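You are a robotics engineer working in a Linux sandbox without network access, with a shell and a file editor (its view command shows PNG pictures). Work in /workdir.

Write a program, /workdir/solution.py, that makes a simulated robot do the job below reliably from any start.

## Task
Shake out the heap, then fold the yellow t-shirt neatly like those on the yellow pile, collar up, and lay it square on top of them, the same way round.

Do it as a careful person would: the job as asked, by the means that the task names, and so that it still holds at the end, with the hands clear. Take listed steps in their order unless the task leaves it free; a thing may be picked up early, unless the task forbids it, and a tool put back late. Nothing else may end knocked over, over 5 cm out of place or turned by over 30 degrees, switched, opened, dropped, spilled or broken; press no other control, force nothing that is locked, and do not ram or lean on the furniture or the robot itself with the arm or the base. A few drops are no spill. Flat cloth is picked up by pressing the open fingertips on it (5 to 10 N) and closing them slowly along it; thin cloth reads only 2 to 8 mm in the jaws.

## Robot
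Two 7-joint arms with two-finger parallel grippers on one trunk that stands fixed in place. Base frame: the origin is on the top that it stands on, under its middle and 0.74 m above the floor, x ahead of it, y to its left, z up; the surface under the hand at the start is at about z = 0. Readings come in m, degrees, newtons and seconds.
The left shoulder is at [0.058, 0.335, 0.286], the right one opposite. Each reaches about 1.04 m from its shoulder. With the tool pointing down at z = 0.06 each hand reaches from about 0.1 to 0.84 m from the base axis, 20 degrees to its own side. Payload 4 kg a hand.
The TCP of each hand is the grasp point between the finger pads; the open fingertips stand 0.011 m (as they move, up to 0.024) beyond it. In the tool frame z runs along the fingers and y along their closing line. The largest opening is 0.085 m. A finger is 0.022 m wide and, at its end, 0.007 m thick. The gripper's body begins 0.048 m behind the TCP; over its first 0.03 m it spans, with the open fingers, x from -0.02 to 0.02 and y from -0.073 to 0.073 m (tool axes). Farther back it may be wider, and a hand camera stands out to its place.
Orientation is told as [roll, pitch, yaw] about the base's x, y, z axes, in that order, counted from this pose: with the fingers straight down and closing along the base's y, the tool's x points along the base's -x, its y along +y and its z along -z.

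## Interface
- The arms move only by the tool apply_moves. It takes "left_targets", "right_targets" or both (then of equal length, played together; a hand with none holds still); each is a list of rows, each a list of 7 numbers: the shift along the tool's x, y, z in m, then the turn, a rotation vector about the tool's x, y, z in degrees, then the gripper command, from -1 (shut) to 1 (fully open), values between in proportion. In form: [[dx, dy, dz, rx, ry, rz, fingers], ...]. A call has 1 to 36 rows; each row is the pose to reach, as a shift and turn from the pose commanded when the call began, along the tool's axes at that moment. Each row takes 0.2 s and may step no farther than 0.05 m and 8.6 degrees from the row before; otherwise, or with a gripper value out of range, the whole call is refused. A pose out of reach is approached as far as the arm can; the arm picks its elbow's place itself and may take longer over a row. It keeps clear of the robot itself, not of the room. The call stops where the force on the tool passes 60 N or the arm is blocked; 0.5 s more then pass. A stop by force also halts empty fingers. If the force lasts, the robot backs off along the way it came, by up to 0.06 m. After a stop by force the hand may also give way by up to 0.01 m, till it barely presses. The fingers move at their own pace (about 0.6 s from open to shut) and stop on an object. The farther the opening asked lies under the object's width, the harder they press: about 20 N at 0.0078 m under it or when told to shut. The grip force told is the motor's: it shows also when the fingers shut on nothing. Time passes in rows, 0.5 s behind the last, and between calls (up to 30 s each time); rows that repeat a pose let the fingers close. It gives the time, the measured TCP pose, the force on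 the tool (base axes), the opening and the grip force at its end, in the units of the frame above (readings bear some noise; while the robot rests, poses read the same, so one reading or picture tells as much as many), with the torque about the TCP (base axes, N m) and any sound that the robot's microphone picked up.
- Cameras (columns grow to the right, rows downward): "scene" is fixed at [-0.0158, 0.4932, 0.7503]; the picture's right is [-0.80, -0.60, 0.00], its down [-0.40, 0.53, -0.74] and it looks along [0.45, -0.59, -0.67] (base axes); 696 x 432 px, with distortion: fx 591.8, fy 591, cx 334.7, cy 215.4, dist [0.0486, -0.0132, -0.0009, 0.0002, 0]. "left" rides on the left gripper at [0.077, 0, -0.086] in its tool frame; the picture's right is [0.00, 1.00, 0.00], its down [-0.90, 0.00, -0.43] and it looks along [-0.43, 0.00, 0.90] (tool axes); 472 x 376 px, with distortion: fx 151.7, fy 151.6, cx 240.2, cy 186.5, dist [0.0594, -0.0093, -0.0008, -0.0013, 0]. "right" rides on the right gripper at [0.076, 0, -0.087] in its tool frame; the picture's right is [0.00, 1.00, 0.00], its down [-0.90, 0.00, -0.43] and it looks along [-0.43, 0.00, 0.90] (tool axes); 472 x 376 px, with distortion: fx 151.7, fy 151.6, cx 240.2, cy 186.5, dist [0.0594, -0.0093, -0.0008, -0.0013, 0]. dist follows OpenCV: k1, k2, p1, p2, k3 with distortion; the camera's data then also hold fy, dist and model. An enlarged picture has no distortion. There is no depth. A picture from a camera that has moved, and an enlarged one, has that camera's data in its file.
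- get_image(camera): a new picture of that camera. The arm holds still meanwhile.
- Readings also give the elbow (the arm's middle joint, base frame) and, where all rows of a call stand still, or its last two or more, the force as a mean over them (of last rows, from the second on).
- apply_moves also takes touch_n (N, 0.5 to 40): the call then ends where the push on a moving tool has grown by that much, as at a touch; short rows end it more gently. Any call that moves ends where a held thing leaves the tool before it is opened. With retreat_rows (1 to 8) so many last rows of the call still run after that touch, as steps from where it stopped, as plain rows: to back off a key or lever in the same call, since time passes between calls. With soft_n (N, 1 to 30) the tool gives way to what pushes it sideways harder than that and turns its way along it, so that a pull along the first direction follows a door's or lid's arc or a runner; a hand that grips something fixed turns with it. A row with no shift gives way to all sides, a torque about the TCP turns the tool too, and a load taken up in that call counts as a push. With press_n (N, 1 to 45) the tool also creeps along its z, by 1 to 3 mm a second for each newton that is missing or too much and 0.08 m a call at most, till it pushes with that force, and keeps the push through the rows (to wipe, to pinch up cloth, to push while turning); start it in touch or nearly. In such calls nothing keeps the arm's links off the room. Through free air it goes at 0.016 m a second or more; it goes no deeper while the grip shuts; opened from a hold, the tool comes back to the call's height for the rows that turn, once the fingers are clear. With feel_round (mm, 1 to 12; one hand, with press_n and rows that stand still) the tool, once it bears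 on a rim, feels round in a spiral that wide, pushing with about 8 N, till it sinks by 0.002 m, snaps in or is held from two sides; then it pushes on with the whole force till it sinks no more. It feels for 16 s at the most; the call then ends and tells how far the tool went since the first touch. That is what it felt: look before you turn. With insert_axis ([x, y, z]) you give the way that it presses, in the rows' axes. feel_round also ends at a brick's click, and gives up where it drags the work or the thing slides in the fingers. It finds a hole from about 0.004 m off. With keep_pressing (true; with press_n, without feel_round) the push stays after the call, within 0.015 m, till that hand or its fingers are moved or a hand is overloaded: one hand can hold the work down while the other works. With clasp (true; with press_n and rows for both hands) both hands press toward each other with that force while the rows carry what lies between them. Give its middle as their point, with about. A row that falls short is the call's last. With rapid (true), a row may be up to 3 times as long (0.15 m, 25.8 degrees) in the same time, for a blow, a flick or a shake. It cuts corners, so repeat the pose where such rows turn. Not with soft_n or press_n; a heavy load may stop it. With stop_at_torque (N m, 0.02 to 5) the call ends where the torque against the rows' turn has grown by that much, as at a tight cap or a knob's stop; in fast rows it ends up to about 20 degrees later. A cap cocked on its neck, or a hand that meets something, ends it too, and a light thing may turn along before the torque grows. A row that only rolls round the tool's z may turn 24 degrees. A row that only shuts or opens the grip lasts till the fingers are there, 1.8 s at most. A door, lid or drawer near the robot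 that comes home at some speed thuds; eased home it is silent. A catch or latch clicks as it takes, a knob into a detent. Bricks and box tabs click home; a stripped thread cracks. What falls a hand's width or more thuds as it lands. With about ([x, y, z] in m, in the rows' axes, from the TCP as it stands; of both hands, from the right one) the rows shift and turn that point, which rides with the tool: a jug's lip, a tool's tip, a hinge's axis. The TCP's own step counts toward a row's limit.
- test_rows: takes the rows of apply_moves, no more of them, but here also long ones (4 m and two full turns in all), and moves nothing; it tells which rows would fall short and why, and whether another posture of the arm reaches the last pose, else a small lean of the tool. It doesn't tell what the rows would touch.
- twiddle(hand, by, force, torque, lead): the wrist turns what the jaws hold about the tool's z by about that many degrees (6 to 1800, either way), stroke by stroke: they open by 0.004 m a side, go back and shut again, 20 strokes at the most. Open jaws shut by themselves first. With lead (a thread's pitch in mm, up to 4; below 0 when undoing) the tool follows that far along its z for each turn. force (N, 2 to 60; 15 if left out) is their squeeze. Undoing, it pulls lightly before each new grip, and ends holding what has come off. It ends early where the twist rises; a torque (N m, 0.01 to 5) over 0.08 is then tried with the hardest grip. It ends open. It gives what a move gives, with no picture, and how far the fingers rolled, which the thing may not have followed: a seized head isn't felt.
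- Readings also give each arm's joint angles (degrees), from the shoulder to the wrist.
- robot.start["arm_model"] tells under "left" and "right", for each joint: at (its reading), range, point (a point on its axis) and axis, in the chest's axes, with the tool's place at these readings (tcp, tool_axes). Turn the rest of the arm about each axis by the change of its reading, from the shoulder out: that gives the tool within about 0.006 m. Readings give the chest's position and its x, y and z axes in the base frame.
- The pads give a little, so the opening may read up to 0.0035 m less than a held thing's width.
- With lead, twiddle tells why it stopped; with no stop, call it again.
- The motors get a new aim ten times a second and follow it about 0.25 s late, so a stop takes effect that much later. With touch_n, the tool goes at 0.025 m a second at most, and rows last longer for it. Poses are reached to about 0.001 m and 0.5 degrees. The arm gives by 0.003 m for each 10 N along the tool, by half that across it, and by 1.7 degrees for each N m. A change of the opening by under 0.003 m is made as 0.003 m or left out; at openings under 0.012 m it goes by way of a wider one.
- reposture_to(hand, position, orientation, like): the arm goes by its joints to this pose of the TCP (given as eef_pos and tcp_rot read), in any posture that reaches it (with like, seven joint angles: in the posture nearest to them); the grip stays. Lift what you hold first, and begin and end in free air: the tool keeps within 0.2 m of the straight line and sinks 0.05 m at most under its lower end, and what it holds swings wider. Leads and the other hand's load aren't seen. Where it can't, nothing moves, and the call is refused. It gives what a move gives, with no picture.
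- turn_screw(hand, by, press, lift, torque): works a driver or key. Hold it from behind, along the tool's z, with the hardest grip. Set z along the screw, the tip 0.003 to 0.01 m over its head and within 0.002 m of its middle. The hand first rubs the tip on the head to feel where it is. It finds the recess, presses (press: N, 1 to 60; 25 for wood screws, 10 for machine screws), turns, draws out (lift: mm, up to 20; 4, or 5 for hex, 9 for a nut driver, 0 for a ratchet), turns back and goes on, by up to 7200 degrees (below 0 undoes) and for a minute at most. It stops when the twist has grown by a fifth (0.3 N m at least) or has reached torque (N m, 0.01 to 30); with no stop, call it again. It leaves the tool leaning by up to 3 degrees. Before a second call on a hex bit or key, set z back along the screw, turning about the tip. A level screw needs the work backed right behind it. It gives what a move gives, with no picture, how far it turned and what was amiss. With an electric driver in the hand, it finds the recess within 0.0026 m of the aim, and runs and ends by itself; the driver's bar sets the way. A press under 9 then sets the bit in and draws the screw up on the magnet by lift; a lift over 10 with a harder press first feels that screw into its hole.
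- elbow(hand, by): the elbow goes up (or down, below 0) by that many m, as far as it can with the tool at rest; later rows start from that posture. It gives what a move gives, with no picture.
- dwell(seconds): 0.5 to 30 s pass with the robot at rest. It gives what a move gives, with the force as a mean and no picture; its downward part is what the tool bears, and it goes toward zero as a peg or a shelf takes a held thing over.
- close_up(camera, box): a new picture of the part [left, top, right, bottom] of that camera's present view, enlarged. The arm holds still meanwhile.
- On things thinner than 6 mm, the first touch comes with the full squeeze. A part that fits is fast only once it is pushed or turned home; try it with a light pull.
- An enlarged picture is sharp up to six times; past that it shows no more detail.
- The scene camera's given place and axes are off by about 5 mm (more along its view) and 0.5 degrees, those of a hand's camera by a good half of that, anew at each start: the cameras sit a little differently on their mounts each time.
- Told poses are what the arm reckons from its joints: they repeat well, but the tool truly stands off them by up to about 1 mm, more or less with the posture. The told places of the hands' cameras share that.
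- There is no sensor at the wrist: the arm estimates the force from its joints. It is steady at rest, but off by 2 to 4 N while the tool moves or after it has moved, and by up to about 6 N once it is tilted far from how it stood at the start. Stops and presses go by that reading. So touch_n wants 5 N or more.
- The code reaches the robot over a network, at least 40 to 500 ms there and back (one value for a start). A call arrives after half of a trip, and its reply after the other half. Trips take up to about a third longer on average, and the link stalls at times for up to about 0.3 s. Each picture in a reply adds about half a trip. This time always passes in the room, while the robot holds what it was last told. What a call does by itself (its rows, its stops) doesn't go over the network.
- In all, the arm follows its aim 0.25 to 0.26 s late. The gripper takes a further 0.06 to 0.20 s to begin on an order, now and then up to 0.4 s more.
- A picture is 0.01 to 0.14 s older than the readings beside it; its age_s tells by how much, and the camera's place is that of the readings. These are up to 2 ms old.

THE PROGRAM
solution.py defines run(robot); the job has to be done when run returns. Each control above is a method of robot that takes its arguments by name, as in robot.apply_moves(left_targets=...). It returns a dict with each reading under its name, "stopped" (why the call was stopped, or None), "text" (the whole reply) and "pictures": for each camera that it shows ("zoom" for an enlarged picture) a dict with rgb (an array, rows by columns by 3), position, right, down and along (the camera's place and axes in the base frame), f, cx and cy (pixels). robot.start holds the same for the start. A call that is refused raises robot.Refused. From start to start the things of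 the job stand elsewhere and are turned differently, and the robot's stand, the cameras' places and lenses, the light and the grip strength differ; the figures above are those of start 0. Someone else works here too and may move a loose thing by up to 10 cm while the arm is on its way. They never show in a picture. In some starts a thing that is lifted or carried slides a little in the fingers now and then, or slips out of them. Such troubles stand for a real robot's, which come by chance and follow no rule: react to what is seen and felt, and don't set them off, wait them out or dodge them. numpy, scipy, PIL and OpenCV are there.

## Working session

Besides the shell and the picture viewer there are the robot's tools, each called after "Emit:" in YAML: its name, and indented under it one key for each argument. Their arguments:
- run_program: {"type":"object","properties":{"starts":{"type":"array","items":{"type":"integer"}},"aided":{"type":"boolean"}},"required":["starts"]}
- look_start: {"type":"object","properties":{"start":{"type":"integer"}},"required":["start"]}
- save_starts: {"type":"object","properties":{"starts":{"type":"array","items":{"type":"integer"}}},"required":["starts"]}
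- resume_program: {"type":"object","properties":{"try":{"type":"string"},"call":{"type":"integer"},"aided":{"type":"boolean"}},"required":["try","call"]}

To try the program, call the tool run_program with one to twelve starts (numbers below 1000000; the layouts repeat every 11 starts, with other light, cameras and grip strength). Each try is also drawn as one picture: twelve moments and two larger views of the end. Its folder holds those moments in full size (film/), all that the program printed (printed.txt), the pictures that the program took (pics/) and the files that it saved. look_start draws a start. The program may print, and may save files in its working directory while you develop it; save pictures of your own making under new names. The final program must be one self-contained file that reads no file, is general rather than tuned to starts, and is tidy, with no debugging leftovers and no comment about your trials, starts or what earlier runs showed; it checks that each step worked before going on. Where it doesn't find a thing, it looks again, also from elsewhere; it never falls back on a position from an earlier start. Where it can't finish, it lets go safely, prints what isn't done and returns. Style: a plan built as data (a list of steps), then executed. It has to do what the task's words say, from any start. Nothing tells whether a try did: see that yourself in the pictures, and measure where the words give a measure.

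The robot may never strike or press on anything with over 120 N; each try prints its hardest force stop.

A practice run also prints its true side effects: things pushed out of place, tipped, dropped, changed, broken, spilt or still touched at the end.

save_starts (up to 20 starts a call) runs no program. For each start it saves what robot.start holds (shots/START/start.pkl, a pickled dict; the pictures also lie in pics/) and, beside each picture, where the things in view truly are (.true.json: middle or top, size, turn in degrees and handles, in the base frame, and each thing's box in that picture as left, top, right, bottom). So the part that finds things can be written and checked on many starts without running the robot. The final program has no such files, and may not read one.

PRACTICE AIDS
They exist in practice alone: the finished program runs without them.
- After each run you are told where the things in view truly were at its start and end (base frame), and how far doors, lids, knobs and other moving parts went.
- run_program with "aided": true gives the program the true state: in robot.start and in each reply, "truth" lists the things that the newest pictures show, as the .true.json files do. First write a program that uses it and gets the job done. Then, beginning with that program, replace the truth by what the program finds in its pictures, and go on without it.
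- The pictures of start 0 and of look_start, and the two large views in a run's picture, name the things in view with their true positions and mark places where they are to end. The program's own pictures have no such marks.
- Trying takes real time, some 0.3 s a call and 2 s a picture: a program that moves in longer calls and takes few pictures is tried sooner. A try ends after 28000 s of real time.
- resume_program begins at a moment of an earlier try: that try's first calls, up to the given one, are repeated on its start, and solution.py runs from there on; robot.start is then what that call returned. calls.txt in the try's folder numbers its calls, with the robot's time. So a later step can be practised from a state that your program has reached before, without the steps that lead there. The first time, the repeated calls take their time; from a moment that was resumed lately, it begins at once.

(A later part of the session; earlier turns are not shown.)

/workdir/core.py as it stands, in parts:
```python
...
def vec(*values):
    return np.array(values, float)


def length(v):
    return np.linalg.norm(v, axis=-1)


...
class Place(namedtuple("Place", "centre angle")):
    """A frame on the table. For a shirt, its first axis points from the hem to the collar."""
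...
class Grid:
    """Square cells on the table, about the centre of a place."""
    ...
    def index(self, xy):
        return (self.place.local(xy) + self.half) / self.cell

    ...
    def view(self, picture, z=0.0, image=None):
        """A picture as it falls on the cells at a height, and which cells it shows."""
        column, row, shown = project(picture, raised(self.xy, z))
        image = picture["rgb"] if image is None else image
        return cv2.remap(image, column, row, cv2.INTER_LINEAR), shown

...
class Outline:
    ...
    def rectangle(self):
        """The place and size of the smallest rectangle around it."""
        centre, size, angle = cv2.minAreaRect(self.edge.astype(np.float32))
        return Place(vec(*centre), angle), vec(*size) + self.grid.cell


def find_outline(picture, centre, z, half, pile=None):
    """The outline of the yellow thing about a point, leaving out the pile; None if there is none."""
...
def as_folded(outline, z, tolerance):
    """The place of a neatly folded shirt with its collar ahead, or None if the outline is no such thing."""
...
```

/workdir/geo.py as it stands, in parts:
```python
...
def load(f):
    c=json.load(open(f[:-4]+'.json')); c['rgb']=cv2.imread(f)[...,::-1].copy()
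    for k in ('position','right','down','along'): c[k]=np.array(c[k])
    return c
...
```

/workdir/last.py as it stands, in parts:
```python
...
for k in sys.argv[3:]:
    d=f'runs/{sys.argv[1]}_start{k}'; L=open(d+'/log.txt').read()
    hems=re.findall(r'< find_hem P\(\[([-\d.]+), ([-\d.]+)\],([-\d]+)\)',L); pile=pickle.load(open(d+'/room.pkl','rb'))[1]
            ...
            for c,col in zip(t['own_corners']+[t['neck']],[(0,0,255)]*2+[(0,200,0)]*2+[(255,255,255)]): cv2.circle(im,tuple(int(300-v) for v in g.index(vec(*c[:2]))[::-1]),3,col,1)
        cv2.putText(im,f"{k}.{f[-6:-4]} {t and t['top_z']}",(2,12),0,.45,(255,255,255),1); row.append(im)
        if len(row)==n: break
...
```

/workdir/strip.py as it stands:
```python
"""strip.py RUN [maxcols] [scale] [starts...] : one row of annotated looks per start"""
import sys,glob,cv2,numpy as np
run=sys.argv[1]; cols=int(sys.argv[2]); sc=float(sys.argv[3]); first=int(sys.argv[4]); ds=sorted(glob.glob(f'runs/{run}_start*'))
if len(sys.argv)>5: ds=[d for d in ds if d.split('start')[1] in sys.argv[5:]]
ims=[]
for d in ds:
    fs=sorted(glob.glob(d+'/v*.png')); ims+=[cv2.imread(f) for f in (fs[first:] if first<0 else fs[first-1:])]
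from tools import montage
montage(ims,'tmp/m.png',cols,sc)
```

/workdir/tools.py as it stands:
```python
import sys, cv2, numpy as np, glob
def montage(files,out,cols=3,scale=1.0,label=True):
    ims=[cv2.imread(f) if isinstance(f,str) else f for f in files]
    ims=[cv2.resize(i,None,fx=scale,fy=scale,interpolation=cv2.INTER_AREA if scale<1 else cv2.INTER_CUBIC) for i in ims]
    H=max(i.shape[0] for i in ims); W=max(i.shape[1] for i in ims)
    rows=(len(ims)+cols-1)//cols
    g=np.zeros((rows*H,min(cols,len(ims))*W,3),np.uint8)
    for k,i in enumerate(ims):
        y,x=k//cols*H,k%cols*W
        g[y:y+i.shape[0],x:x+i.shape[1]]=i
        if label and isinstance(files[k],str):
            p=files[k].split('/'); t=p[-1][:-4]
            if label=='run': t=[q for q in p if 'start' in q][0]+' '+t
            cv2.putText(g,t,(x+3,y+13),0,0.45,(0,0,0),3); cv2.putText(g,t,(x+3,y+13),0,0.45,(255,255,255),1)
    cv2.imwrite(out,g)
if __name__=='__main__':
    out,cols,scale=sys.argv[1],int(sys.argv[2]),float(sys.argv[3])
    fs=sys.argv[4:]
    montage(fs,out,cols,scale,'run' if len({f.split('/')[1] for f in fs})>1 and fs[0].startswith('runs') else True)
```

View /workdir/tmp/m.png

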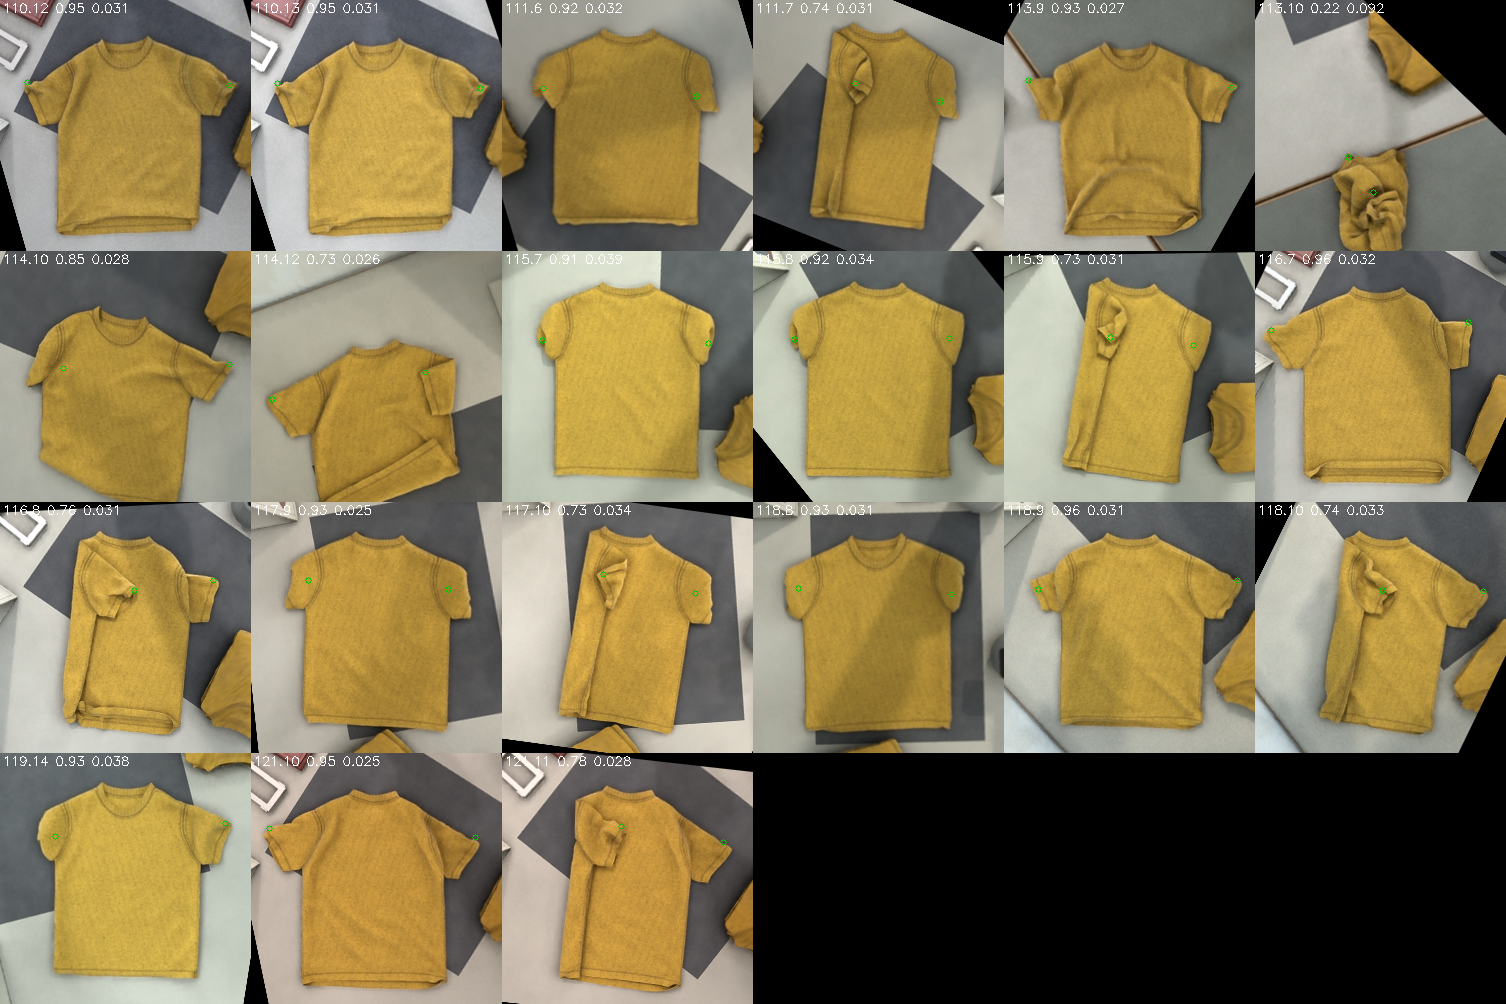

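```bash
cd /workdir; ls runs/022_start123 runs/022_start123/film | head -60; cat runs/022_start123/printed.txt | tail -5; for k in 123 125 129 130 136; do tail -4 runs/022_start$k/log.txt | cut -c1-220; grep "truth" runs/022_start$k/log.txt | tail -3; done; python3 - <<'E'
import pickle,glob
for k in (123,125,129,130,136):
    f=sorted(glob.glob(f'/workdir/runs/022_start{k}/o*.pkl'))[-1]
    print(k,pickle.load(open(f,'rb'))[4])
E
```

```text
runs/022_start123:
calls.txt
film
film.png
log.txt
o01.pkl
o02.pkl
o03.pkl
o04.pkl
o05.pkl
o06.pkl
o07.pkl
o08.pkl
o09.pkl
o10.pkl
o11.pkl
o12.pkl
pics
printed.txt
room.pkl
solution.py
v01.png
v02.png
v03.png
v04.png
v05.png
v06.png
v07.png
v08.png
v09.png
v10.png
v11.png
v12.png

runs/022_start123/film:
00_0s.png
01_19s.png
02_76s.png
03_96s.png
04_115s.png
05_137s.png
06_163s.png
07_192s.png
08_226s.png
09_256s.png
10_308s.png
11_343s.png
< neckline_contrast 0.010539532
< neckline_contrast 0.018012047
< neckline_contrast 0.09229374
< as_folded P([0.135, 0.101],-60)
  #121 truth [[0.666, 0.103, 0.019], [0.647, 0.021, 0.017], [0.596, 0.114, 0.013], [0.573, 0.164, 0.009]] [0.65, 0.074, 0.008] 0.3 0.041
  #124 truth [[0.666, 0.103, 0.019], [0.647, 0.021, 0.017], [0.596, 0.114, 0.013], [0.573, 0.164, 0.009]] [0.65, 0.074, 0.008] 0.3 0.041
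  #136 truth [[0.215, 0.043, 0.051], [0.123, 0.014, 0.051], [0.139, 0.111, 0.045], [0.184, 0.153, 0.049]] [0.183, 0.037, 0.052] 0.28 0.082
< neckline_contrast 0.011538506
< neckline_contrast 0.009822369
< neckline_contrast 0.015493393
< as_folded P([0.167, 0.154],5)
  #204 truth [[0.511, 0.033, 0.018], [0.56, -0.051, 0.012], [0.455, -0.117, 0.011], [0.486, -0.047, 0.007]] [0.535, -0.028, 0.006] 0.31 0.042
  #207 truth [[0.511, 0.033, 0.018], [0.56, -0.051, 0.012], [0.455, -0.117, 0.011], [0.486, -0.047, 0.007]] [0.535, -0.028, 0.006] 0.31 0.042
  #216 truth [[0.25, 0.212, 0.058], [0.26, 0.113, 0.049], [0.135, 0.105, 0.051], [0.161, 0.161, 0.046]] [0.253, 0.146, 0.049] 0.29 0.074
< neckline_contrast 0.014820099
< neckline_contrast 0.020021915
< neckline_contrast 0.014890194
< as_folded P([0.311, 0.24],27)
  #99 truth [[0.483, 0.112, 0.013], [0.541, -0.008, 0.023], [0.469, -0.037, 0.008], [0.377, 0.024, 0.007]] [0.5, 0.038, 0.006] 0.32 0.039
  #102 truth [[0.483, 0.112, 0.013], [0.541, -0.008, 0.023], [0.469, -0.037, 0.008], [0.377, 0.024, 0.007]] [0.5, 0.038, 0.006] 0.32 0.039
  #111 truth [[0.356, 0.354, 0.057], [0.419, 0.224, 0.057], [0.318, 0.205, 0.049], [0.243, 0.273, 0.052]] [0.374, 0.278, 0.049] 0.32 0.081
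< neckline_contrast 0.012839794
< neckline_contrast 0.022322178
< neckline_contrast 0.11009216
< as_folded P([0.184, 0.512],-5)
  #116 truth [[0.556, 0.094, 0.024], [0.462, 0.037, 0.016], [0.458, 0.122, 0.01], [0.494, 0.201, 0.011]] [0.509, 0.068, 0.007] 0.29 0.043
  #119 truth [[0.556, 0.094, 0.024], [0.462, 0.037, 0.016], [0.458, 0.122, 0.01], [0.494, 0.201, 0.011]] [0.509, 0.068, 0.007] 0.29 0.043
  #131 truth [[0.272, 0.565, 0.056], [0.264, 0.449, 0.048], [0.199, 0.514, 0.052], [0.155, 0.58, 0.051]] [0.266, 0.509, 0.046] 0.28 0.082
< neckline_contrast 0.013134003
< neckline_contrast 0.011262894
< neckline_contrast 0.021907806
< as_folded P([0.165, 0.146],9)
  #212 truth [[0.52, 0.029, 0.012], [0.567, -0.066, 0.019], [0.498, -0.129, 0.009], [0.402, -0.025, 0.011]] [0.526, -0.02, 0.007] 0.3 0.042
  #215 truth [[0.52, 0.029, 0.012], [0.567, -0.066, 0.019], [0.498, -0.129, 0.009], [0.402, -0.025, 0.011]] [0.526, -0.02, 0.007] 0.3 0.042
  #224 truth [[0.25, 0.219, 0.05], [0.26, 0.105, 0.06], [0.169, 0.076, 0.049], [0.117, 0.216, 0.052]] [0.24, 0.17, 0.048] 0.3 0.078
123 {'name': 'yellow t-shirt', 'centre': [0.13, 0.107, 0.055], 'corners': [[0.106, -0.01, 0.057], [0.248, 0.09, 0.065], [0.168, 0.222, 0.048], [0.008, 0.129, 0.047]], 'top_z': 0.082, 'own_corners': [[0.215, 0.043, 0.051], [0.123, 0.014, 0.051], [0.139, 0.111, 0.045], [0.184, 0.153, 0.049]], 'lies_open': 0.28, 'neck': [0.183, 0.037, 0.052]}
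125 {'name': 'yellow t-shirt', 'centre': [0.159, 0.154, 0.053], 'corners': [[0.081, 0.06, 0.05], [0.257, 0.072, 0.048], [0.246, 0.247, 0.043], [0.072, 0.246, 0.051]], 'top_z': 0.074, 'own_corners': [[0.25, 0.212, 0.058], [0.26, 0.113, 0.049], [0.135, 0.105, 0.051], [0.161, 0.161, 0.046]], 'lies_open': 0.29, 'neck': [0.253, 0.146, 0.049]}
129 {'name': 'yellow t-shirt', 'centre': [0.299, 0.238, 0.052], 'corners': [[0.271, 0.125, 0.04], [0.429, 0.187, 0.043], [0.359, 0.373, 0.049], [0.191, 0.29, 0.059]], 'top_z': 0.081, 'own_corners': [[0.356, 0.354, 0.057], [0.419, 0.224, 0.057], [0.318, 0.205, 0.049], [0.243, 0.273, 0.052]], 'lies_open': 0.32, 'neck': [0.374, 0.278, 0.049]}
130 {'name': 'yellow t-shirt', 'centre': [0.178, 0.511, 0.056], 'corners': [[0.26, 0.424, 0.079], [0.263, 0.591, 0.043], [0.098, 0.596, 0.056], [0.093, 0.425, 0.052]], 'top_z': 0.082, 'own_corners': [[0.272, 0.565, 0.056], [0.264, 0.449, 0.048], [0.199, 0.514, 0.052], [0.155, 0.58, 0.051]], 'lies_open': 0.28, 'neck': [0.266, 0.509, 0.046]}
136 {'name': 'yellow t-shirt', 'centre': [0.154, 0.145, 0.053], 'corners': [[0.091, 0.041, 0.047], [0.26, 0.066, 0.053], [0.235, 0.254, 0.038], [0.058, 0.21, 0.059]], 'top_z': 0.078, 'own_corners': [[0.25, 0.219, 0.05], [0.26, 0.105, 0.06], [0.169, 0.076, 0.049], [0.117, 0.216, 0.052]], 'lies_open': 0.3, 'neck': [0.24, 0.17, 0.048]}
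```

```bash
cd /workdir; python3 - <<'E'
import json,glob
for k in (2,4,8,9):
    for f in sorted(glob.glob(f'/workdir/shots/{k}/pics/*scene*.true.json')):
        for t in json.load(open(f)) if isinstance(json.load(open(f)),list) else json.load(open(f)).get('things',[]):
            if 'pile' in t['name'] or 'shirt' in t['name']: print(k,t)
E
ls shots shots/2 shots/2/pics
```

```text
2 {'name': 'yellow t-shirt', 'centre': [-0.108, -0.232, 0.035], 'corners': [[-0.122, -0.33, 0.007], [0.004, -0.241, 0.006], [-0.086, -0.14, 0.002], [-0.218, -0.208, 0.015]], 'top_z': 0.117, 'own_corners': [[-0.156, -0.31, 0.015], [-0.088, -0.26, 0.002], [-0.008, -0.234, 0.001], [-0.2, -0.197, 0.004]], 'lies_open': 0.22, 'neck': [-0.077, -0.143, 0.004], 'box': [404, 337, 516, 439]}
4 {'name': 'yellow t-shirt', 'centre': [0.287, -0.241, 0.035], 'corners': [[0.346, -0.32, 0.007], [0.373, -0.168, 0.006], [0.239, -0.16, 0.002], [0.193, -0.302, 0.015]], 'top_z': 0.117, 'own_corners': [[0.309, -0.33, 0.015], [0.322, -0.246, 0.002], [0.359, -0.171, 0.001], [0.198, -0.28, 0.004]], 'lies_open': 0.22, 'neck': [0.247, -0.155, 0.004], 'box': [356, 310, 450, 425]}
4 {'name': 'folded yellow t-shirt', 'centre': [0.172, 0.154, 0.03], 'size': [0.18, 0.199, 0.02], 'yaw': -87.0, 'tilt': 0, 'foot_top_z': [0.02, 0.041], 'box': [117, 200, 262, 306]}
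4 {'name': 'folded yellow t-shirt', 'centre': [0.166, 0.158, 0.01], 'size': [0.18, 0.199, 0.02], 'yaw': -89.0, 'tilt': 0, 'foot_top_z': [-0.002, 0.022], 'box': [117, 252, 258, 309]}
8 {'name': 'yellow t-shirt', 'centre': [0.223, -0.199, 0.03], 'corners': [[0.298, -0.242, 0.016], [0.307, -0.154, 0.004], [0.161, -0.106, 0.002], [0.161, -0.26, 0.005]], 'top_z': 0.098, 'own_corners': [[0.204, -0.144, 0.002], [0.27, -0.134, 0.002], [0.302, -0.195, 0.002], [0.196, -0.224, 0.001]], 'lies_open': 0.21, 'neck': [0.275, -0.197, 0.038], 'box': [398, 337, 529, 440]}
8 {'name': 'folded yellow t-shirt', 'centre': [0.315, 0.254, 0.03], 'size': [0.18, 0.199, 0.02], 'yaw': -70.0, 'tilt': 0, 'foot_top_z': [0.02, 0.041], 'box': [251, 174, 358, 250]}
8 {'name': 'folded yellow t-shirt', 'centre': [0.307, 0.26, 0.01], 'size': [0.18, 0.199, 0.02], 'yaw': -73.0, 'tilt': 0, 'foot_top_z': [-0.002, 0.022], 'box': [248, 206, 356, 259]}
9 {'name': 'yellow t-shirt', 'centre': [0.288, 0.059, 0.035], 'corners': [[0.347, -0.02, 0.007], [0.373, 0.132, 0.006], [0.239, 0.14, 0.002], [0.193, -0.002, 0.015]], 'top_z': 0.117, 'own_corners': [[0.309, -0.03, 0.015], [0.322, 0.054, 0.002], [0.36, 0.129, 0.001], [0.198, 0.02, 0.004]], 'lies_open': 0.22, 'neck': [0.247, 0.145, 0.004], 'box': [217, 314, 391, 441]}
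9 {'name': 'folded yellow t-shirt', 'centre': [0.176, 0.514, 0.03], 'size': [0.18, 0.199, 0.02], 'yaw': -96.0, 'tilt': 0, 'foot_top_z': [0.02, 0.041], 'box': [381, 129, 507, 215]}
9 {'name': 'folded yellow t-shirt', 'centre': [0.17, 0.519, 0.01], 'size': [0.18, 0.199, 0.02], 'yaw': -99.0, 'tilt': 0, 'foot_top_z': [-0.002, 0.022], 'box': [381, 162, 502, 220]}
shots:
0
1
10
2
3
4
5
6
7
8
9

shots/2:
pics
start.pkl

shots/2/pics:
000_left.json
000_left.png
000_left.true.json
000_right.json
000_right.png
000_right.true.json
000_scene.json
000_scene.png
000_scene.true.json
```

View /workdir/runs/022_start130/film.png

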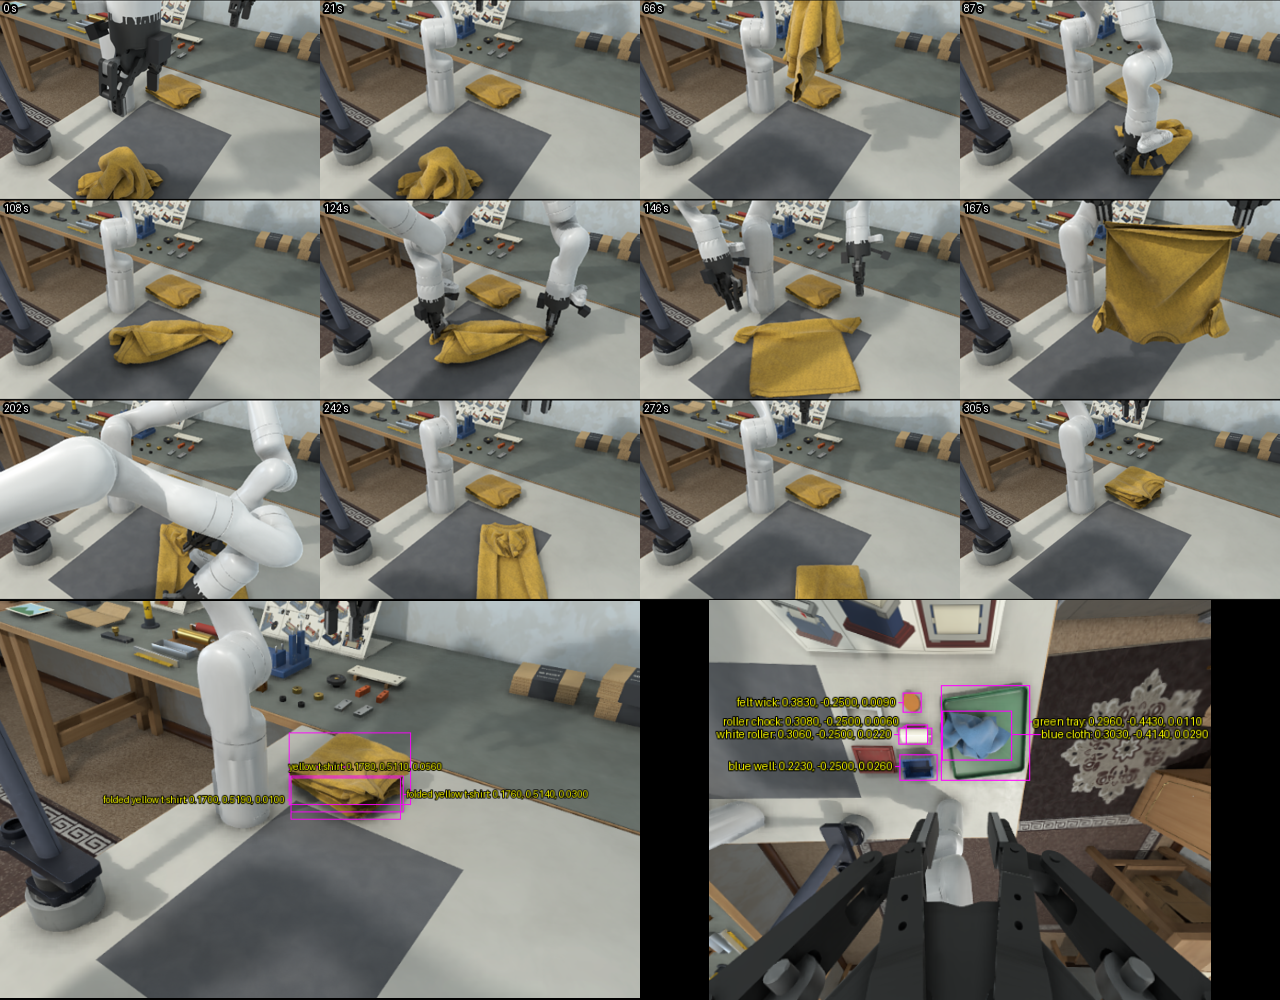

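```bash
cd /workdir; cat > fin.py <<'E'
"""fin.py RUN starts.. : bundle before transfer | pile | final, 1 mm per px, true pile frame"""
import sys,glob,pickle,re
from core import *
from tools import montage
PILES={0:(.256,.16,8),4:(.172,.154,3),5:(.232,.144,-22),6:(.312,.201,12),7:(.373,.265,31),8:(.315,.254,20),10:(.361,.22,7),1:(.244,.489,-29),9:(.176,.514,-6),2:(.138,.107,-59),3:(.159,.14,-39)}
ims=[]
def cut(pic,q,z,t,label,box=True):
    g=Grid(q,.14,.001); im=np.ascontiguousarray(g.view(pic,z)[0][::-1,::-1,::-1])
    cv2.rectangle(im,(50,40),(230,240),(255,0,0),1)
    if t:
        for c,col in zip(t['own_corners']+[t['neck']]+t['corners'],[(0,0,255)]*2+[(0,200,0)]*2+[(255,255,255)]+[(255,0,255)]*4): cv2.circle(im,tuple(int(280-v) for v in g.index(vec(*c[:2]))[::-1]),2,col,1)
    cv2.putText(im,label,(2,12),0,.45,(0,0,0),3);cv2.putText(im,label,(2,12),0,.45,(255,255,255),1); return im
for k in sys.argv[2:]:
    d=f'runs/{sys.argv[1]}_start{k}'; P=PILES[int(k)%11]; pile=Place(vec(*P[:2]),P[2]); row=[]
    for f in sorted(glob.glob(d+'/o*.pkl'))[-3:]:
        pic,target,radius,z,t=pickle.load(open(f,'rb'))
        if length(target-pile.centre)<.04: row.append(cut(pic,pile,.055 if z>.04 else .035,t if z>.04 else None,f"{k}.{f[-6:-4]} {t and t['top_z']}"))
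        else:
            o=find_outline(pic,target,z,.25); row.append(cut(pic,as_folded(o,.02,.1) or o.rectangle()[0],.015,t,f"{k}.{f[-6:-4]} {t and t['top_z']}"))
    ims+=row
montage(ims,'tmp/m.png',6,1)
E
python3 fin.py 022 123 130 125 129 136 127
```

```text
(no output)
```

View /workdir/tmp/m.png

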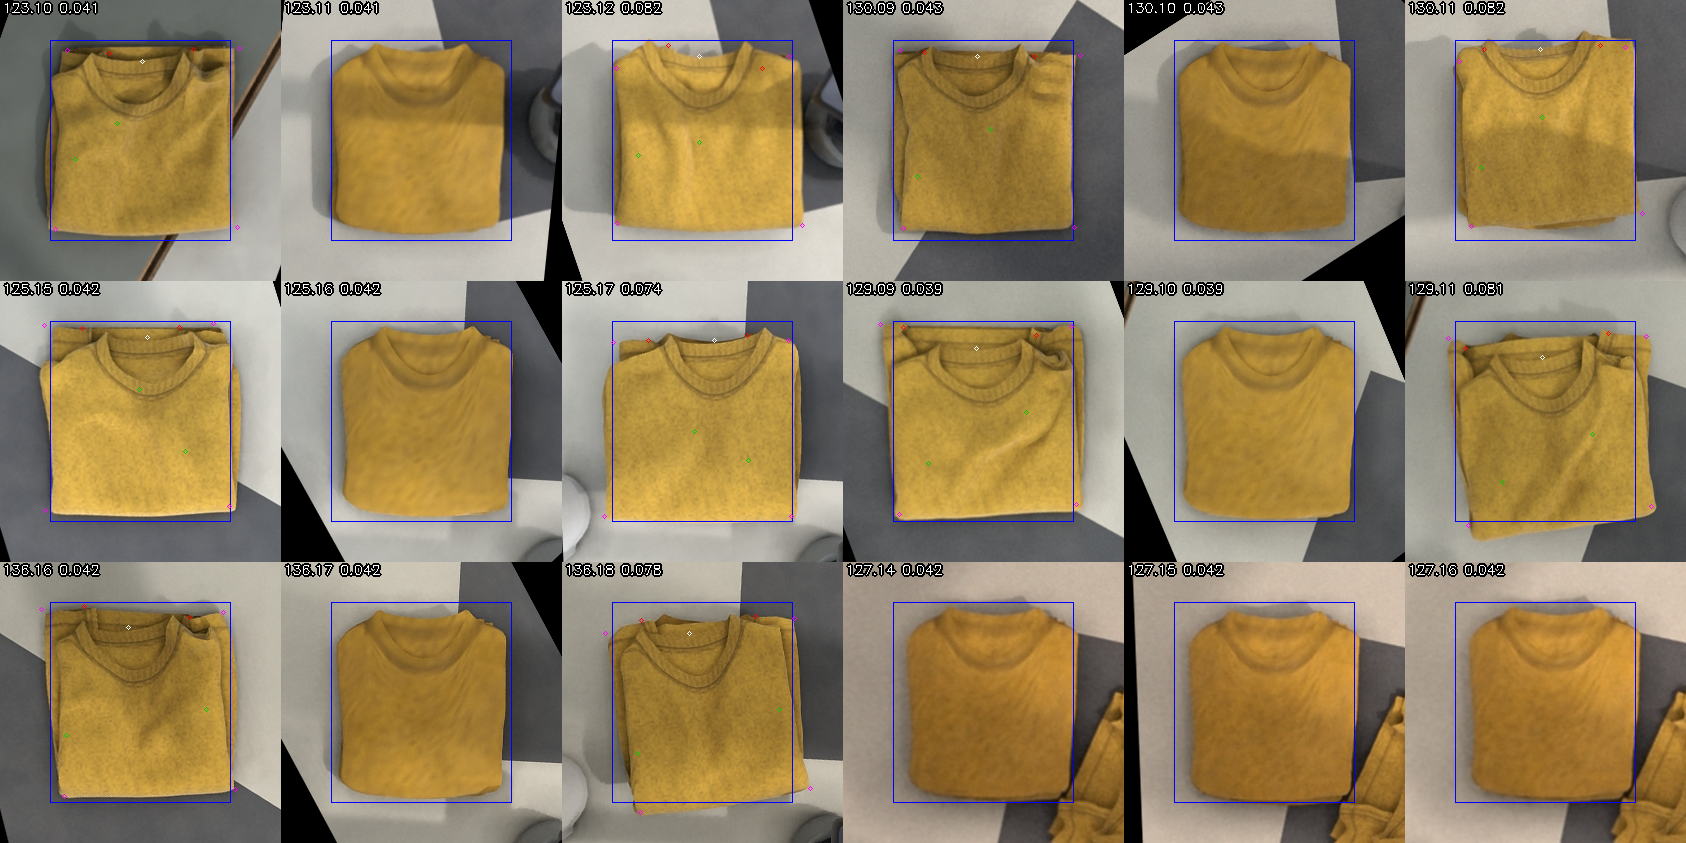

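```bash
cd /workdir; python3 strip.py 022 6 1 4 127; grep -n "STEP\|strain\|rectangle\|as_folded\|^!\|take\|folded_to\|next_lay\|zone" runs/022_start127/log.txt | cut -c1-210 | tail -50
```

```text
43:< take [[0.237, -0.188]]
49:== STEP spread the shirt face down t 80.3
54:> take [[0.452, -0.249]] (None,0.040,0,0.000,0.600,7) (62.511,(1),(None)) 
62:< take [[0.449, -0.254]]
63:  strain 1.9 tall 179 at 4 of 11 [[0.27, 0.38, 0.38, 181.87, -0.26, 0.73], [0.45, -0.25, 0.26, 160.03, 24.3, -12.55]]
68:  strain 1.7 near 3 at 0 of 3 [[0.27, 0.38, 0.38, 183.6, -0.36, 0.88], [0.25, -0.22, 0.02, 202.49, 14.31, -24.77]]
74:> take [[0.574, -0.152], [0.216, -0.223]] (None,0.040,0,0.000,0.600,7) (10.218,(0,1),(None,None)) 
77:< take [[0.573, -0.156], [0.218, -0.227]]
93:> take [[0.35, -0.034], [0.666, -0.154]] (None,0.040,0,0.000,0.600,7) (11.399,(1,0),(None,None)) 
96:< take [[0.354, -0.04], [0.664, -0.159]]
113:> next_lay [[0.471, 0.047], [0.26, 0.013]] P([0.389, -0.143],-81) None 
114:< next_lay (115.519,Haul(0, 1)->[[0.39, 0.05], [0.14, 0.11]])
115:> take [[0.471, 0.047], [0.26, 0.013]] ([[0.988, 0.157], [-0.988, -0.157]],0.036,0,0.000,0.600,7) (7.050,(0,1),(99.019,279.019)) 
118:< take [[0.481, 0.049], [0.252, 0.012]]
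141:> next_lay [[0.368, 0.047], [0.159, 0.108]] P([0.211, -0.089],-106) 0 
142:< next_lay (92.315,Haul(1, 0)->[[0.57, -0.17], [0.51, 0.08]])
143:== STEP fold in one side t 221.1
145:> take [[0.377, 0.058], [0.367, -0.173]] ([0.983, -0.183],0.036,0,0.000,0.600,7) (9.461,(0,1),(79.471,259.471)) 
148:< take [[0.385, 0.057], [0.375, -0.176]]
164:< folded_to True
165:== STEP fold in the other side t 245.9
167:> take [[0.148, 0.101], [0.063, -0.132]] ([-0.983, 0.183],0.036,0,0.000,0.600,7) (94.565,(0,1),(79.471,259.471)) 
168:  strain 3.0 clutter 163 at 9 of 10 [[0.13, 0.1, 0.01, 93.03, -1.89, 6.33], [0.04, -0.13, 0.01, 254.83, -2.1, -11.65]]
171:< take [[0.14, 0.103], [0.054, -0.132]]
172:  strain 4.4 clutter 163 at 0 of 7 [[0.14, 0.1, 0.0, 93.41, -2.27, 6.28], [0.05, -0.13, 0.01, 254.61, -2.09, -11.67]]
180:< folded_to True
181:== STEP fold the collar down to the hem t 262.1
182:> take [[0.276, -0.247], [0.131, -0.236]] ([-0.189, -0.982],0.040,0,0.000,0.600,7) (26.544,(1,0),(169.086,169.086)) 
185:< take [[0.274, -0.257], [0.13, -0.244]]
197:> rectangle 
198:< rectangle (P([0.252, -0.007],77),[0.212, 0.194])
203:< as_folded P([0.252, -0.007],77)
204:== STEP find the pile again t 284.1
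213:> rectangle 
214:< rectangle (P([0.289, 0.093],78),[0.415, 0.216])
225:> rectangle 
226:< rectangle (P([0.29, 0.091],78),[0.416, 0.217])
231:!! STEP find the pile again Trouble('the pile is not to be seen')
235:== STEP find the pile again t 299.1
244:> rectangle 
245:< rectangle (P([0.287, 0.092],78),[0.415, 0.216])
256:> rectangle 
257:< rectangle (P([0.29, 0.092],78),[0.417, 0.216])
262:!! STEP find the pile again Trouble('the pile is not to be seen')
266:== STEP find the pile again t 313.1
275:> rectangle 
276:< rectangle (P([0.287, 0.091],78),[0.414, 0.217])
287:> rectangle 
288:< rectangle (P([0.29, 0.091],78),[0.416, 0.217])
293:!! STEP find the pile again Trouble('the pile is not to be seen')
```

```bash
cd /workdir; cat src/b_arms.py
```

```text
# ---------------------------------------------------------------- the arms

SHOULDERS = vec((0.058, 0.335, 0.286), (0.058, -0.335, 0.286))
UPPER_ARM, FOREARM = 0.421, 0.314
FINGERTIP = 0.024                    # closed fingertips beyond the TCP
WRIST = 0.31 + FINGERTIP             # wrist centre behind the fingertips
WIDE_OPEN = 0.085
JOINT_ENDS = vec(165, 120, 60, 141, 150, 113, 165)   # beyond these an arm is about to wind up
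# Balls that enclose a hand: x, y, z in tool axes from the fingertips, and radius.
HAND_BALLS = vec((0, 0.022, -0.014, 0.013), (0, -0.022, -0.014, 0.013),
                 (0, 0.034, -0.05, 0.018), (0, -0.034, -0.05, 0.018),
                 (0, 0.044, -0.09, 0.024), (0, -0.044, -0.09, 0.024),
                 (0.072, 0, -0.125, 0.03), (0.055, 0, -0.21, 0.04), (0, 0, -0.135, 0.044),
                 (0, 0, -0.195, 0.047), (0, 0, -0.265, 0.047), (0, 0, -WRIST, 0.052))
FOREARM_BALLS, UPPER_ARM_BALLS = (0.25, 0.5, 0.75, 1), (0.2, 0.4, 0.6, 0.8)
RADII = np.r_[HAND_BALLS[:, 3], 0.045, 0.045, 0.045, 0.055, 0.05, 0.05, 0.05, 0.05]
SHY_RADII = RADII + 0.022 * (np.arange(len(RADII)) >= len(HAND_BALLS))   # toward the other arm
LOWER_ARM = slice(0, 16)
UP = vec(0, 0, 1)
# The robot's fixed parts as capsules (end, end, radius): two columns and the post.
TRUNK = [(vec(0.06, 0.33, 0), vec(0.06, 0.33, 0.29), 0.052),
         (vec(0.06, -0.33, 0), vec(0.06, -0.33, 0.29), 0.052),
         (vec(0, 0, 0), vec(0, 0, 0.03), 0.052),
         (vec(0.02, 0, 0.06), vec(-0.1, 0, 0.06), 0.04),
         (vec(0.01, 0, 0.07), vec(-0.19, 0, 0.92), 0.028)]

# How far a pose may stray from its aim at unit cost: in place, upward, in yaw, in lean across
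# the closing line and in lean along it.
LOOSE = (0.15, 0.15, 120, 40, 40)
VIEWING = (0.03, 0.03, 120, 8, 8)
CARRYING = (0.001, 0.01, 30, 30, 30)
LAYING = (0.001, 0.005, 15, 15, 15)
PINCHING = (0.001, 0.001, 8, 7, 1.5)
PLUCKING = (0.001, 0.001, 70, 20, 1.5)
FIXED = (1e-4, 1e-4, 0.05, 0.05, 0.05)

Aim = namedtuple("Aim", "pose slack")


def aim(xy, z, yaw, slack, lean=(0, 0)):
    return Aim(vec(*xy, z, yaw, *lean), slack)


def tool_axes(pose):
    """The tool's x, y and z axes as the rows of a matrix."""
    lean = np.radians(pose[..., 4:6])
    tilt = length(lean)[..., None]
    sine, versine = np.sinc(tilt / np.pi), np.sinc(tilt / (2 * np.pi)) ** 2 / 2
    level = toward(pose[..., 3])
    axes = []
    for axis in (-level, across(level)):
        share = dot(lean, axis)[..., None]
        axes.append(np.concatenate([axis - versine * share * lean, sine * share], -1))
    return np.stack(axes + [np.concatenate([lean * sine, -np.cos(tilt)], -1)], -2)


def natural_yaw(hand, xy):
    """The yaw at which the last joint is in the middle of its range."""
    return bearing(xy - SHOULDERS[hand, :2]) + 180


def crossing(left, right):
    """How far the line between the hands is turned from that which keeps each arm on its side."""
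    middle = (left + right) / 2
    natural = unit(middle - SHOULDERS[1, :2]) - unit(middle - SHOULDERS[0, :2])
    return wrapped(bearing(left - right) - bearing(natural))


def posture(poses, elbows):
    """Both arms, with the elbows toward given ways: enclosing balls, reach, and the wrist's
    bend, its margin against flipping over and its twist."""
    axes = tool_axes(poses)
    hand = poses[..., None, :3] + HAND_BALLS[:, :3] @ axes
    wrist = hand[..., -1, :]
    reach, out = length(wrist - SHOULDERS), unit(wrist - SHOULDERS)
    span = np.clip(reach, 0.15, UPPER_ARM + FOREARM - 0.005)[..., None]
    along = (span ** 2 + UPPER_ARM ** 2 - FOREARM ** 2) / (2 * span)
    aside = unit(elbows - out * dot(out, elbows)[..., None])
    elbow = SHOULDERS + out * along + aside * np.sqrt(excess(UPPER_ARM ** 2 - along ** 2))
    links = [wrist + (elbow - wrist) * part for part in FOREARM_BALLS]
    links += [elbow + (SHOULDERS - elbow) * part for part in UPPER_ARM_BALLS]
    forearm = unit(wrist - elbow)
    bend = np.degrees(np.arccos(np.clip(dot(forearm, axes[..., 2, :]), -1, 1)))
    hinge, plain = np.cross(forearm, axes[..., 2, :]), np.cross(aside, out)
    margin = np.degrees(np.arctan2(dot(hinge, plain), dot(forearm, axes[..., 2, :]))
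                        + 0.6 * abs(dot(plain, axes[..., 2, :])))
    hinge = hinge * dot(hinge, plain)[..., None] + 0.05 * plain
    twist = np.degrees(np.arctan2(dot(hinge, axes[..., 0, :]), -dot(hinge, axes[..., 1, :])))
    twist = wrapped(twist, poses[..., 3] - bearing(out) - 180)
    return np.concatenate([hand, np.stack(links, -2)], -2), reach, bend, margin, twist


def trunk_distance(points):
    gaps = []
    for start, end, radius in TRUNK:
        part = np.clip(dot(points - start, end - start) / dot(end - start, end - start), 0, 1)
        gaps.append(length(points - start - part[..., None] * (end - start)) - radius)
    return np.min(gaps, 0)


def strain(poses, room, elbows=UP, caution=0):
    """How far pairs of poses go beyond the arms' limits and clearances; about 1 is harmless."""
    balls, reach, bend, margin, twist = posture(poses, elbows)
    left, right = balls[..., 0, :, :], balls[..., 1, :, :]
    squares = (dot(left, left)[..., None] + dot(right, right)[..., None, :]
               - 2 * left @ right.swapaxes(-1, -2))
    apart = np.sqrt(excess(squares)) - SHY_RADII[:, None] - SHY_RADII
    lower, radii = balls[..., LOWER_ARM, :], RADII[LOWER_ARM]
    gap = 0.018 + 0.01 * caution
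    terms = [excess(reach - 0.695 + 0.01 * caution) / 0.005, excess(0.285 - reach) / 0.006,
             excess(bend - 106 + 4 * caution) / 2.5, excess(27 - margin) / 5,
             excess(abs(twist) - 135 + 15 * caution) / 8, twist / 250,
             excess(abs(crossing(poses[..., 0, :2], poses[..., 1, :2])) - 105) / 6,
             excess(gap - apart.min(-1)) / 0.004, excess(gap - apart.min(-2)) / 0.004,
             excess(gap - trunk_distance(lower) + radii) / 0.005,
             excess(0.008 - lower[..., 2:, 2] + radii[2:]) / 0.004,
             excess(length(poses[..., 4:]) - 80) / 2]
    if room:
        terms.append(room.crowding(lower, radii))
    return np.concatenate([term.reshape(poses.shape[:-2] + (-1,)) for term in terms], -1)


def descend(misfit, smooth, shift):
    """Lowers the squares of the misfits of a path's shifts, and their roughness, by damped steps."""
    def cost(trial):
        return (misfit(trial) ** 2).sum() + trial.ravel() @ smooth @ trial.ravel()

    best, damping = cost(shift), 0.3
    for _ in range(40):
        now = misfit(shift)
        slope = (misfit(shift + 1e-3 * np.eye(12)[:, None]) - now).transpose(1, 0, 2) / 1e-3
        matrix = smooth + block_diag(*(slope @ slope.transpose(0, 2, 1)))
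        gradient = (slope @ now[..., None]).ravel() + smooth @ shift.ravel()
        while damping < 1e4:
            change = np.linalg.solve(matrix + damping * np.eye(len(matrix)), -gradient)
            trial = shift + change.reshape(shift.shape) / max(1, abs(change).max() / 1.2)
            gain = best - cost(trial)
            if gain > 0:
                shift, best, damping = trial, best - gain, damping / 3
                break
            damping = damping * 5 + 0.05
        if gain < 0.002 * best + 0.01:
            break
    return shift, best


def fit_path(aims, straining, stiffness=1.0):
    """Poses as near to the aims (a list of pairs) as the strain allows, and what they cost."""
    wanted = np.array([[one.pose for one in pair] for pair in aims])
    place, rise, turn, sideways, along = np.array([[one.slack for one in pair] for pair in aims]).T.swapaxes(1, 2)
    scale = vec(0.04, 0.04, 0.04, 18, 14, 14)
    level_aim = toward(wanted[..., 3])

    def poses_at(shift):
        return wanted + shift.reshape(shift.shape[:-1] + (2, 6)) * scale

    def misfit(shift):
        poses = poses_at(shift)
        off, level = poses - wanted, toward(poses[..., 3])
        return np.concatenate([
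            off[..., 0] / place, off[..., 1] / place, off[..., 2] / np.where(off[..., 2] < 0, place, rise),
            off[..., 3] / turn,
            (dot(poses[..., 4:], level) - dot(wanted[..., 4:], level_aim)) / sideways,
            (dot(poses[..., 4:], across(level)) - dot(wanted[..., 4:], across(level_aim))) / along,
            straining(poses)], -1)

    steps = np.kron(np.diff(np.eye(len(aims)), axis=0), np.eye(12)) * stiffness
    upright = -wanted * (np.arange(6) > 3) * (along[..., None] > 5) / scale
    fits = []
    for start in (0 * upright, upright):
        fits.append(descend(misfit, steps.T @ steps, start.reshape(-1, 12)))
        if fits[-1][1] < 25:
            break
    shift, cost = min(fits, key=lambda fit: fit[1])
    return poses_at(shift), cost


def finer(path, parts):
    ticks = np.arange(len(path))
    return interp1d(ticks, path, axis=0)(np.linspace(0, ticks[-1], parts * ticks[-1] + 1))


class Joints:
    """Foresees where the elbows go: the arms follow the hands with the least joint motion."""

    def __init__(self, start):
        self.at, self.points, self.axes, self.tcp, self.tool = (
            np.array([start["arm_model"][name][key] for name in HANDS])
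            for key in ("at", "point", "axis", "tcp", "tool_axes"))
        self.chest = vec(*start["chest position"])

    def forward(self, angles):
        """The joints' points and axes, the TCP and the tool's axes, of both arms."""
        turns = (self.axes * (angles - self.at)[..., None]).reshape(-1, 3)
        turns = Rotation.from_rotvec(-turns, degrees=True).as_matrix().reshape(2, 7, 3, 3)
        turn, shift, points, axes = np.eye(3), self.chest, [], []
        for k in range(7):
            points.append(self.points[:, k, None] @ turn + shift)
            axes.append(self.axes[:, k, None] @ turn)
            turn = turns[:, k] @ turn
            shift = points[-1] - self.points[:, k, None] @ turn
        return np.hstack(points), np.hstack(axes), self.tcp[:, None] @ turn + shift, self.tool @ turn

    def along(self, angles, path):
        """The ways from shoulder to elbow and the joint angles at each pose of a path."""
        elbows, track = [], []
        for before, pose in zip(np.concatenate([path[:1], path]), path):
            for part in (0.25, 0.5, 0.75, 1):
                points, axes, tcp, tool = self.forward(angles)
                goal = before + (pose - before) * part
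                wanted = tool_axes(goal)
                error = np.c_[goal[:, :3] - FINGERTIP * wanted[:, 2] - tcp[:, 0],
                              np.cross(tool, wanted).sum(1) / 2]
                slopes = np.concatenate([np.cross(axes, tcp - points), axes], -1)
                push = np.linalg.solve(slopes.swapaxes(1, 2) @ slopes + 2e-4 * np.eye(6), error[..., None])
                angles = angles + np.degrees(slopes @ push)[..., 0]
                angles[:, 3] = np.maximum(angles[:, 3], 20)
            elbows.append(self.forward(angles)[0][:, 3] - SHOULDERS)
            track.append(angles)
        return np.array(elbows), np.array(track)


class Arms:
    """Moves the two hands along paths that keep clear of the robot and the room."""

    def __init__(self, robot):
        self.robot = robot
        self.reading = robot.start
        self.joints = Joints(robot.start)
        self.room = None
        self.opening = vec(*(self.width(hand) for hand in (0, 1)))

    def width(self, hand):
        return self.reading[HANDS[hand] + "_gripper_width"]

    def force(self, hand):
        return vec(*self.reading[HANDS[hand] + "_wrist_force"])

    def angles(self):
        return np.array([self.reading[name + "_joint angles"] for name in HANDS], float)

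    def poses(self):
        poses = np.zeros((2, 6))
        for hand, name in enumerate(HANDS):
            turn = Rotation.from_euler("xyz", self.reading[name + "_tcp_rot"], degrees=True)
            axes = (turn.as_matrix() * vec(-1, 1, -1)).T
            pose = poses[hand]
            pose[:3] = vec(*self.reading[name + "_eef_pos"]) + FINGERTIP * axes[2]
            pose[4:] = unit(axes[2, :2]) * np.degrees(np.arccos(np.clip(-axes[2, 2], -1, 1)))
            yaw = bearing(tool_axes(pose)[:2] @ axes[0] * vec(1, -1))
            twist = self.angles()[hand, 6] * (2 * hand - 1)
            pose[3] = wrapped(yaw, natural_yaw(hand, (pose[:3] - WRIST * axes[2])[:2]) + twist)
        return poses

    def play(self, poses, openings=None, hands=(0, 1), **options):
        """Runs through pairs of poses, one row each. Tells whether they were in reach."""
        poses = np.array(poses)
        openings = np.broadcast_to(self.opening if openings is None else openings, (len(poses), 2))
        while len(poses):
            now = self.poses()
            turned = abs(poses[:, :, 3:] - now[:, 3:]).sum(-1).max(-1)
            count = max(1, min(36, np.argmax(np.append(turned, 999) > 170)))
            rows = {}
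            for hand in hands:
                start, axes = tool_axes(now[hand]), tool_axes(poses[:count, hand])
                shift = poses[:count, hand, :3] - now[hand, :3] - FINGERTIP * (axes[:, 2] - start[2])
                turn = Rotation.from_matrix(start @ axes.transpose(0, 2, 1)).as_rotvec(degrees=True)
                fingers = np.clip(2 * openings[:count, hand] / WIDE_OPEN - 1, -1, 1)
                rows[HANDS[hand] + "_targets"] = np.c_[shift @ start.T, turn, fingers].tolist()
            self.reading = self.robot.apply_moves(**rows, **options)
            self.opening = openings[count - 1].copy()
            if "out of reach" in self.reading["text"] or "arm near" in str(self.reading["stopped"]):
                return False
            if self.reading["stopped"]:
                raise Trouble(str(self.reading["stopped"]))
            poses, openings = poses[count:], openings[count:]
        return True

    def follow(self, path, speed=1.0, opening=None, rest=0):
        """Goes through the poses of a path in even rows. Tells whether the hands arrived."""
        now = self.poses()
        now[:, 3] = wrapped(now[:, 3], path[0, :, 3])
        path = np.concatenate([[now], path[1:]])
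        steps = np.diff(path, axis=0)
        rows = np.maximum(length(steps[..., :3]) / (0.044 * speed), length(steps[..., 3:]) / 7.2)
        clock = np.r_[0, np.cumsum(rows.max(-1) + 1e-6)]
        ticks = np.linspace(0, clock[-1], int(np.ceil(clock[-1])) + 1)[1:]
        self.play(interp1d(clock, path, axis=0)(np.r_[ticks, [clock[-1]] * rest]), opening)
        off = self.poses() - path[-1]
        return length(off[:, :3]).max() < 0.01 and length(off[:, 4:]).max() < 6

    def plan(self, route, caution):
        """A path along a route of {hand: aim}; a hand without an aim only keeps out of the way.

        Also gives the stage that each pose leads to; None for both if there is no clear way.
        """
        last = [Aim(pose, FIXED) for pose in self.poses()]
        aims, stages = [last], [0]
        for number, stage in enumerate(route):
            goal = [stage.get(hand, Aim(last[hand].pose, LOOSE)) for hand in (0, 1)]
            steps = np.array([b.pose - a.pose for a, b in zip(last, goal)])
            count = int(max(length(steps[:, :3]).max() / 0.07, length(steps[:, 3:]).max() / 25)
                        * (1 + caution / 2)) + 1
            for k in range(1, count):
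                aims.append([Aim(a.pose + step * k / count, np.maximum(a.slack, b.slack))
                             for a, b, step in zip(last, goal, steps)])
            aims.append(goal)
            stages += [number] * count
            last = goal
        path, _ = fit_path(aims, partial(strain, room=self.room, caution=caution))
        strains = strain(finer(path, 3), self.room).max(-1)
        return (path, stages) if strains.max() < max(4, strains[0] + 1) else (None, None)

    def clear_run(self, path):
        """How many steps of a path the arms can take before a sinking elbow strains them."""
        elbows, angles = self.joints.along(self.angles(), path)
        strains = np.maximum(strain(path, self.room, elbows).max(-1),
                             2.5 + (abs(angles) - JOINT_ENDS).max((1, 2)) / 3)
        harmless = strains < np.maximum(strain(path, self.room).max(-1) + 1, 2.5)
        return np.argmin(np.append(harmless[1:], False))

    def go(self, route, **options):
        """Follows a route, raising the elbows where needed; plans anew where an arm falls short."""
        for caution in range(3):
            path, stages = self.plan(route, caution)
            if path is None:
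                continue
            done = 0
            while done < len(path) - 1:
                steps = self.clear_run(path[done:])
                if steps < 2 and done + steps < len(path) - 1 and self.raise_elbows():
                    steps = self.clear_run(path[done:])
                if not self.follow(path[done:done + max(steps, 1) + 1], **options):
                    break
                done += max(steps, 1)
            else:
                return
            reached = length(path[..., :3] - self.poses()[:, :3]).sum(-1).argmin()
            route = route[stages[min(reached + 1, len(path) - 1)]:]
            self.raise_elbows()
        raise Trouble("the arms found no way")

    def raise_elbows(self):
        """Tells whether an elbow was low enough to be raised."""
        highest = posture(self.poses(), UP)[0][:, LOWER_ARM.stop - 1, 2]
        gains = highest - [self.reading[name + "_elbow"][2] for name in HANDS]
        for hand in np.flatnonzero(gains > 0.006):
            self.reading = self.robot.elbow(hand=HANDS[hand], by=float(gains[hand]))
        return gains.max() > 0.006

    def untwist(self):
        """Brings arms whose joints have wound up back to their plain posture, high in free air."""
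        for hand, name in enumerate(HANDS):
            angles, pose = self.angles()[hand], self.poses()[hand]
            if abs(angles[[2, 4]]).max() > 55 or angles[5] < 0:
                wrist = pose[:3] - WRIST * tool_axes(pose)[2]
                heading = natural_yaw(hand, wrist[:2]) - 180
                sense, twist = 2 * hand - 1, wrapped(pose[3] - heading - 180)
                like = vec(heading * sense, 0, 0, angles[3], 0, 90, twist * sense)
                with contextlib.suppress(self.robot.Refused):
                    self.reading = self.robot.reposture_to(
                        hand=name, position=self.reading[name + "_eef_pos"],
                        orientation=self.reading[name + "_tcp_rot"], like=like.tolist())

    def picture(self, hand):
        return self.robot.get_image(camera=HANDS[hand])["pictures"][HANDS[hand]]
```

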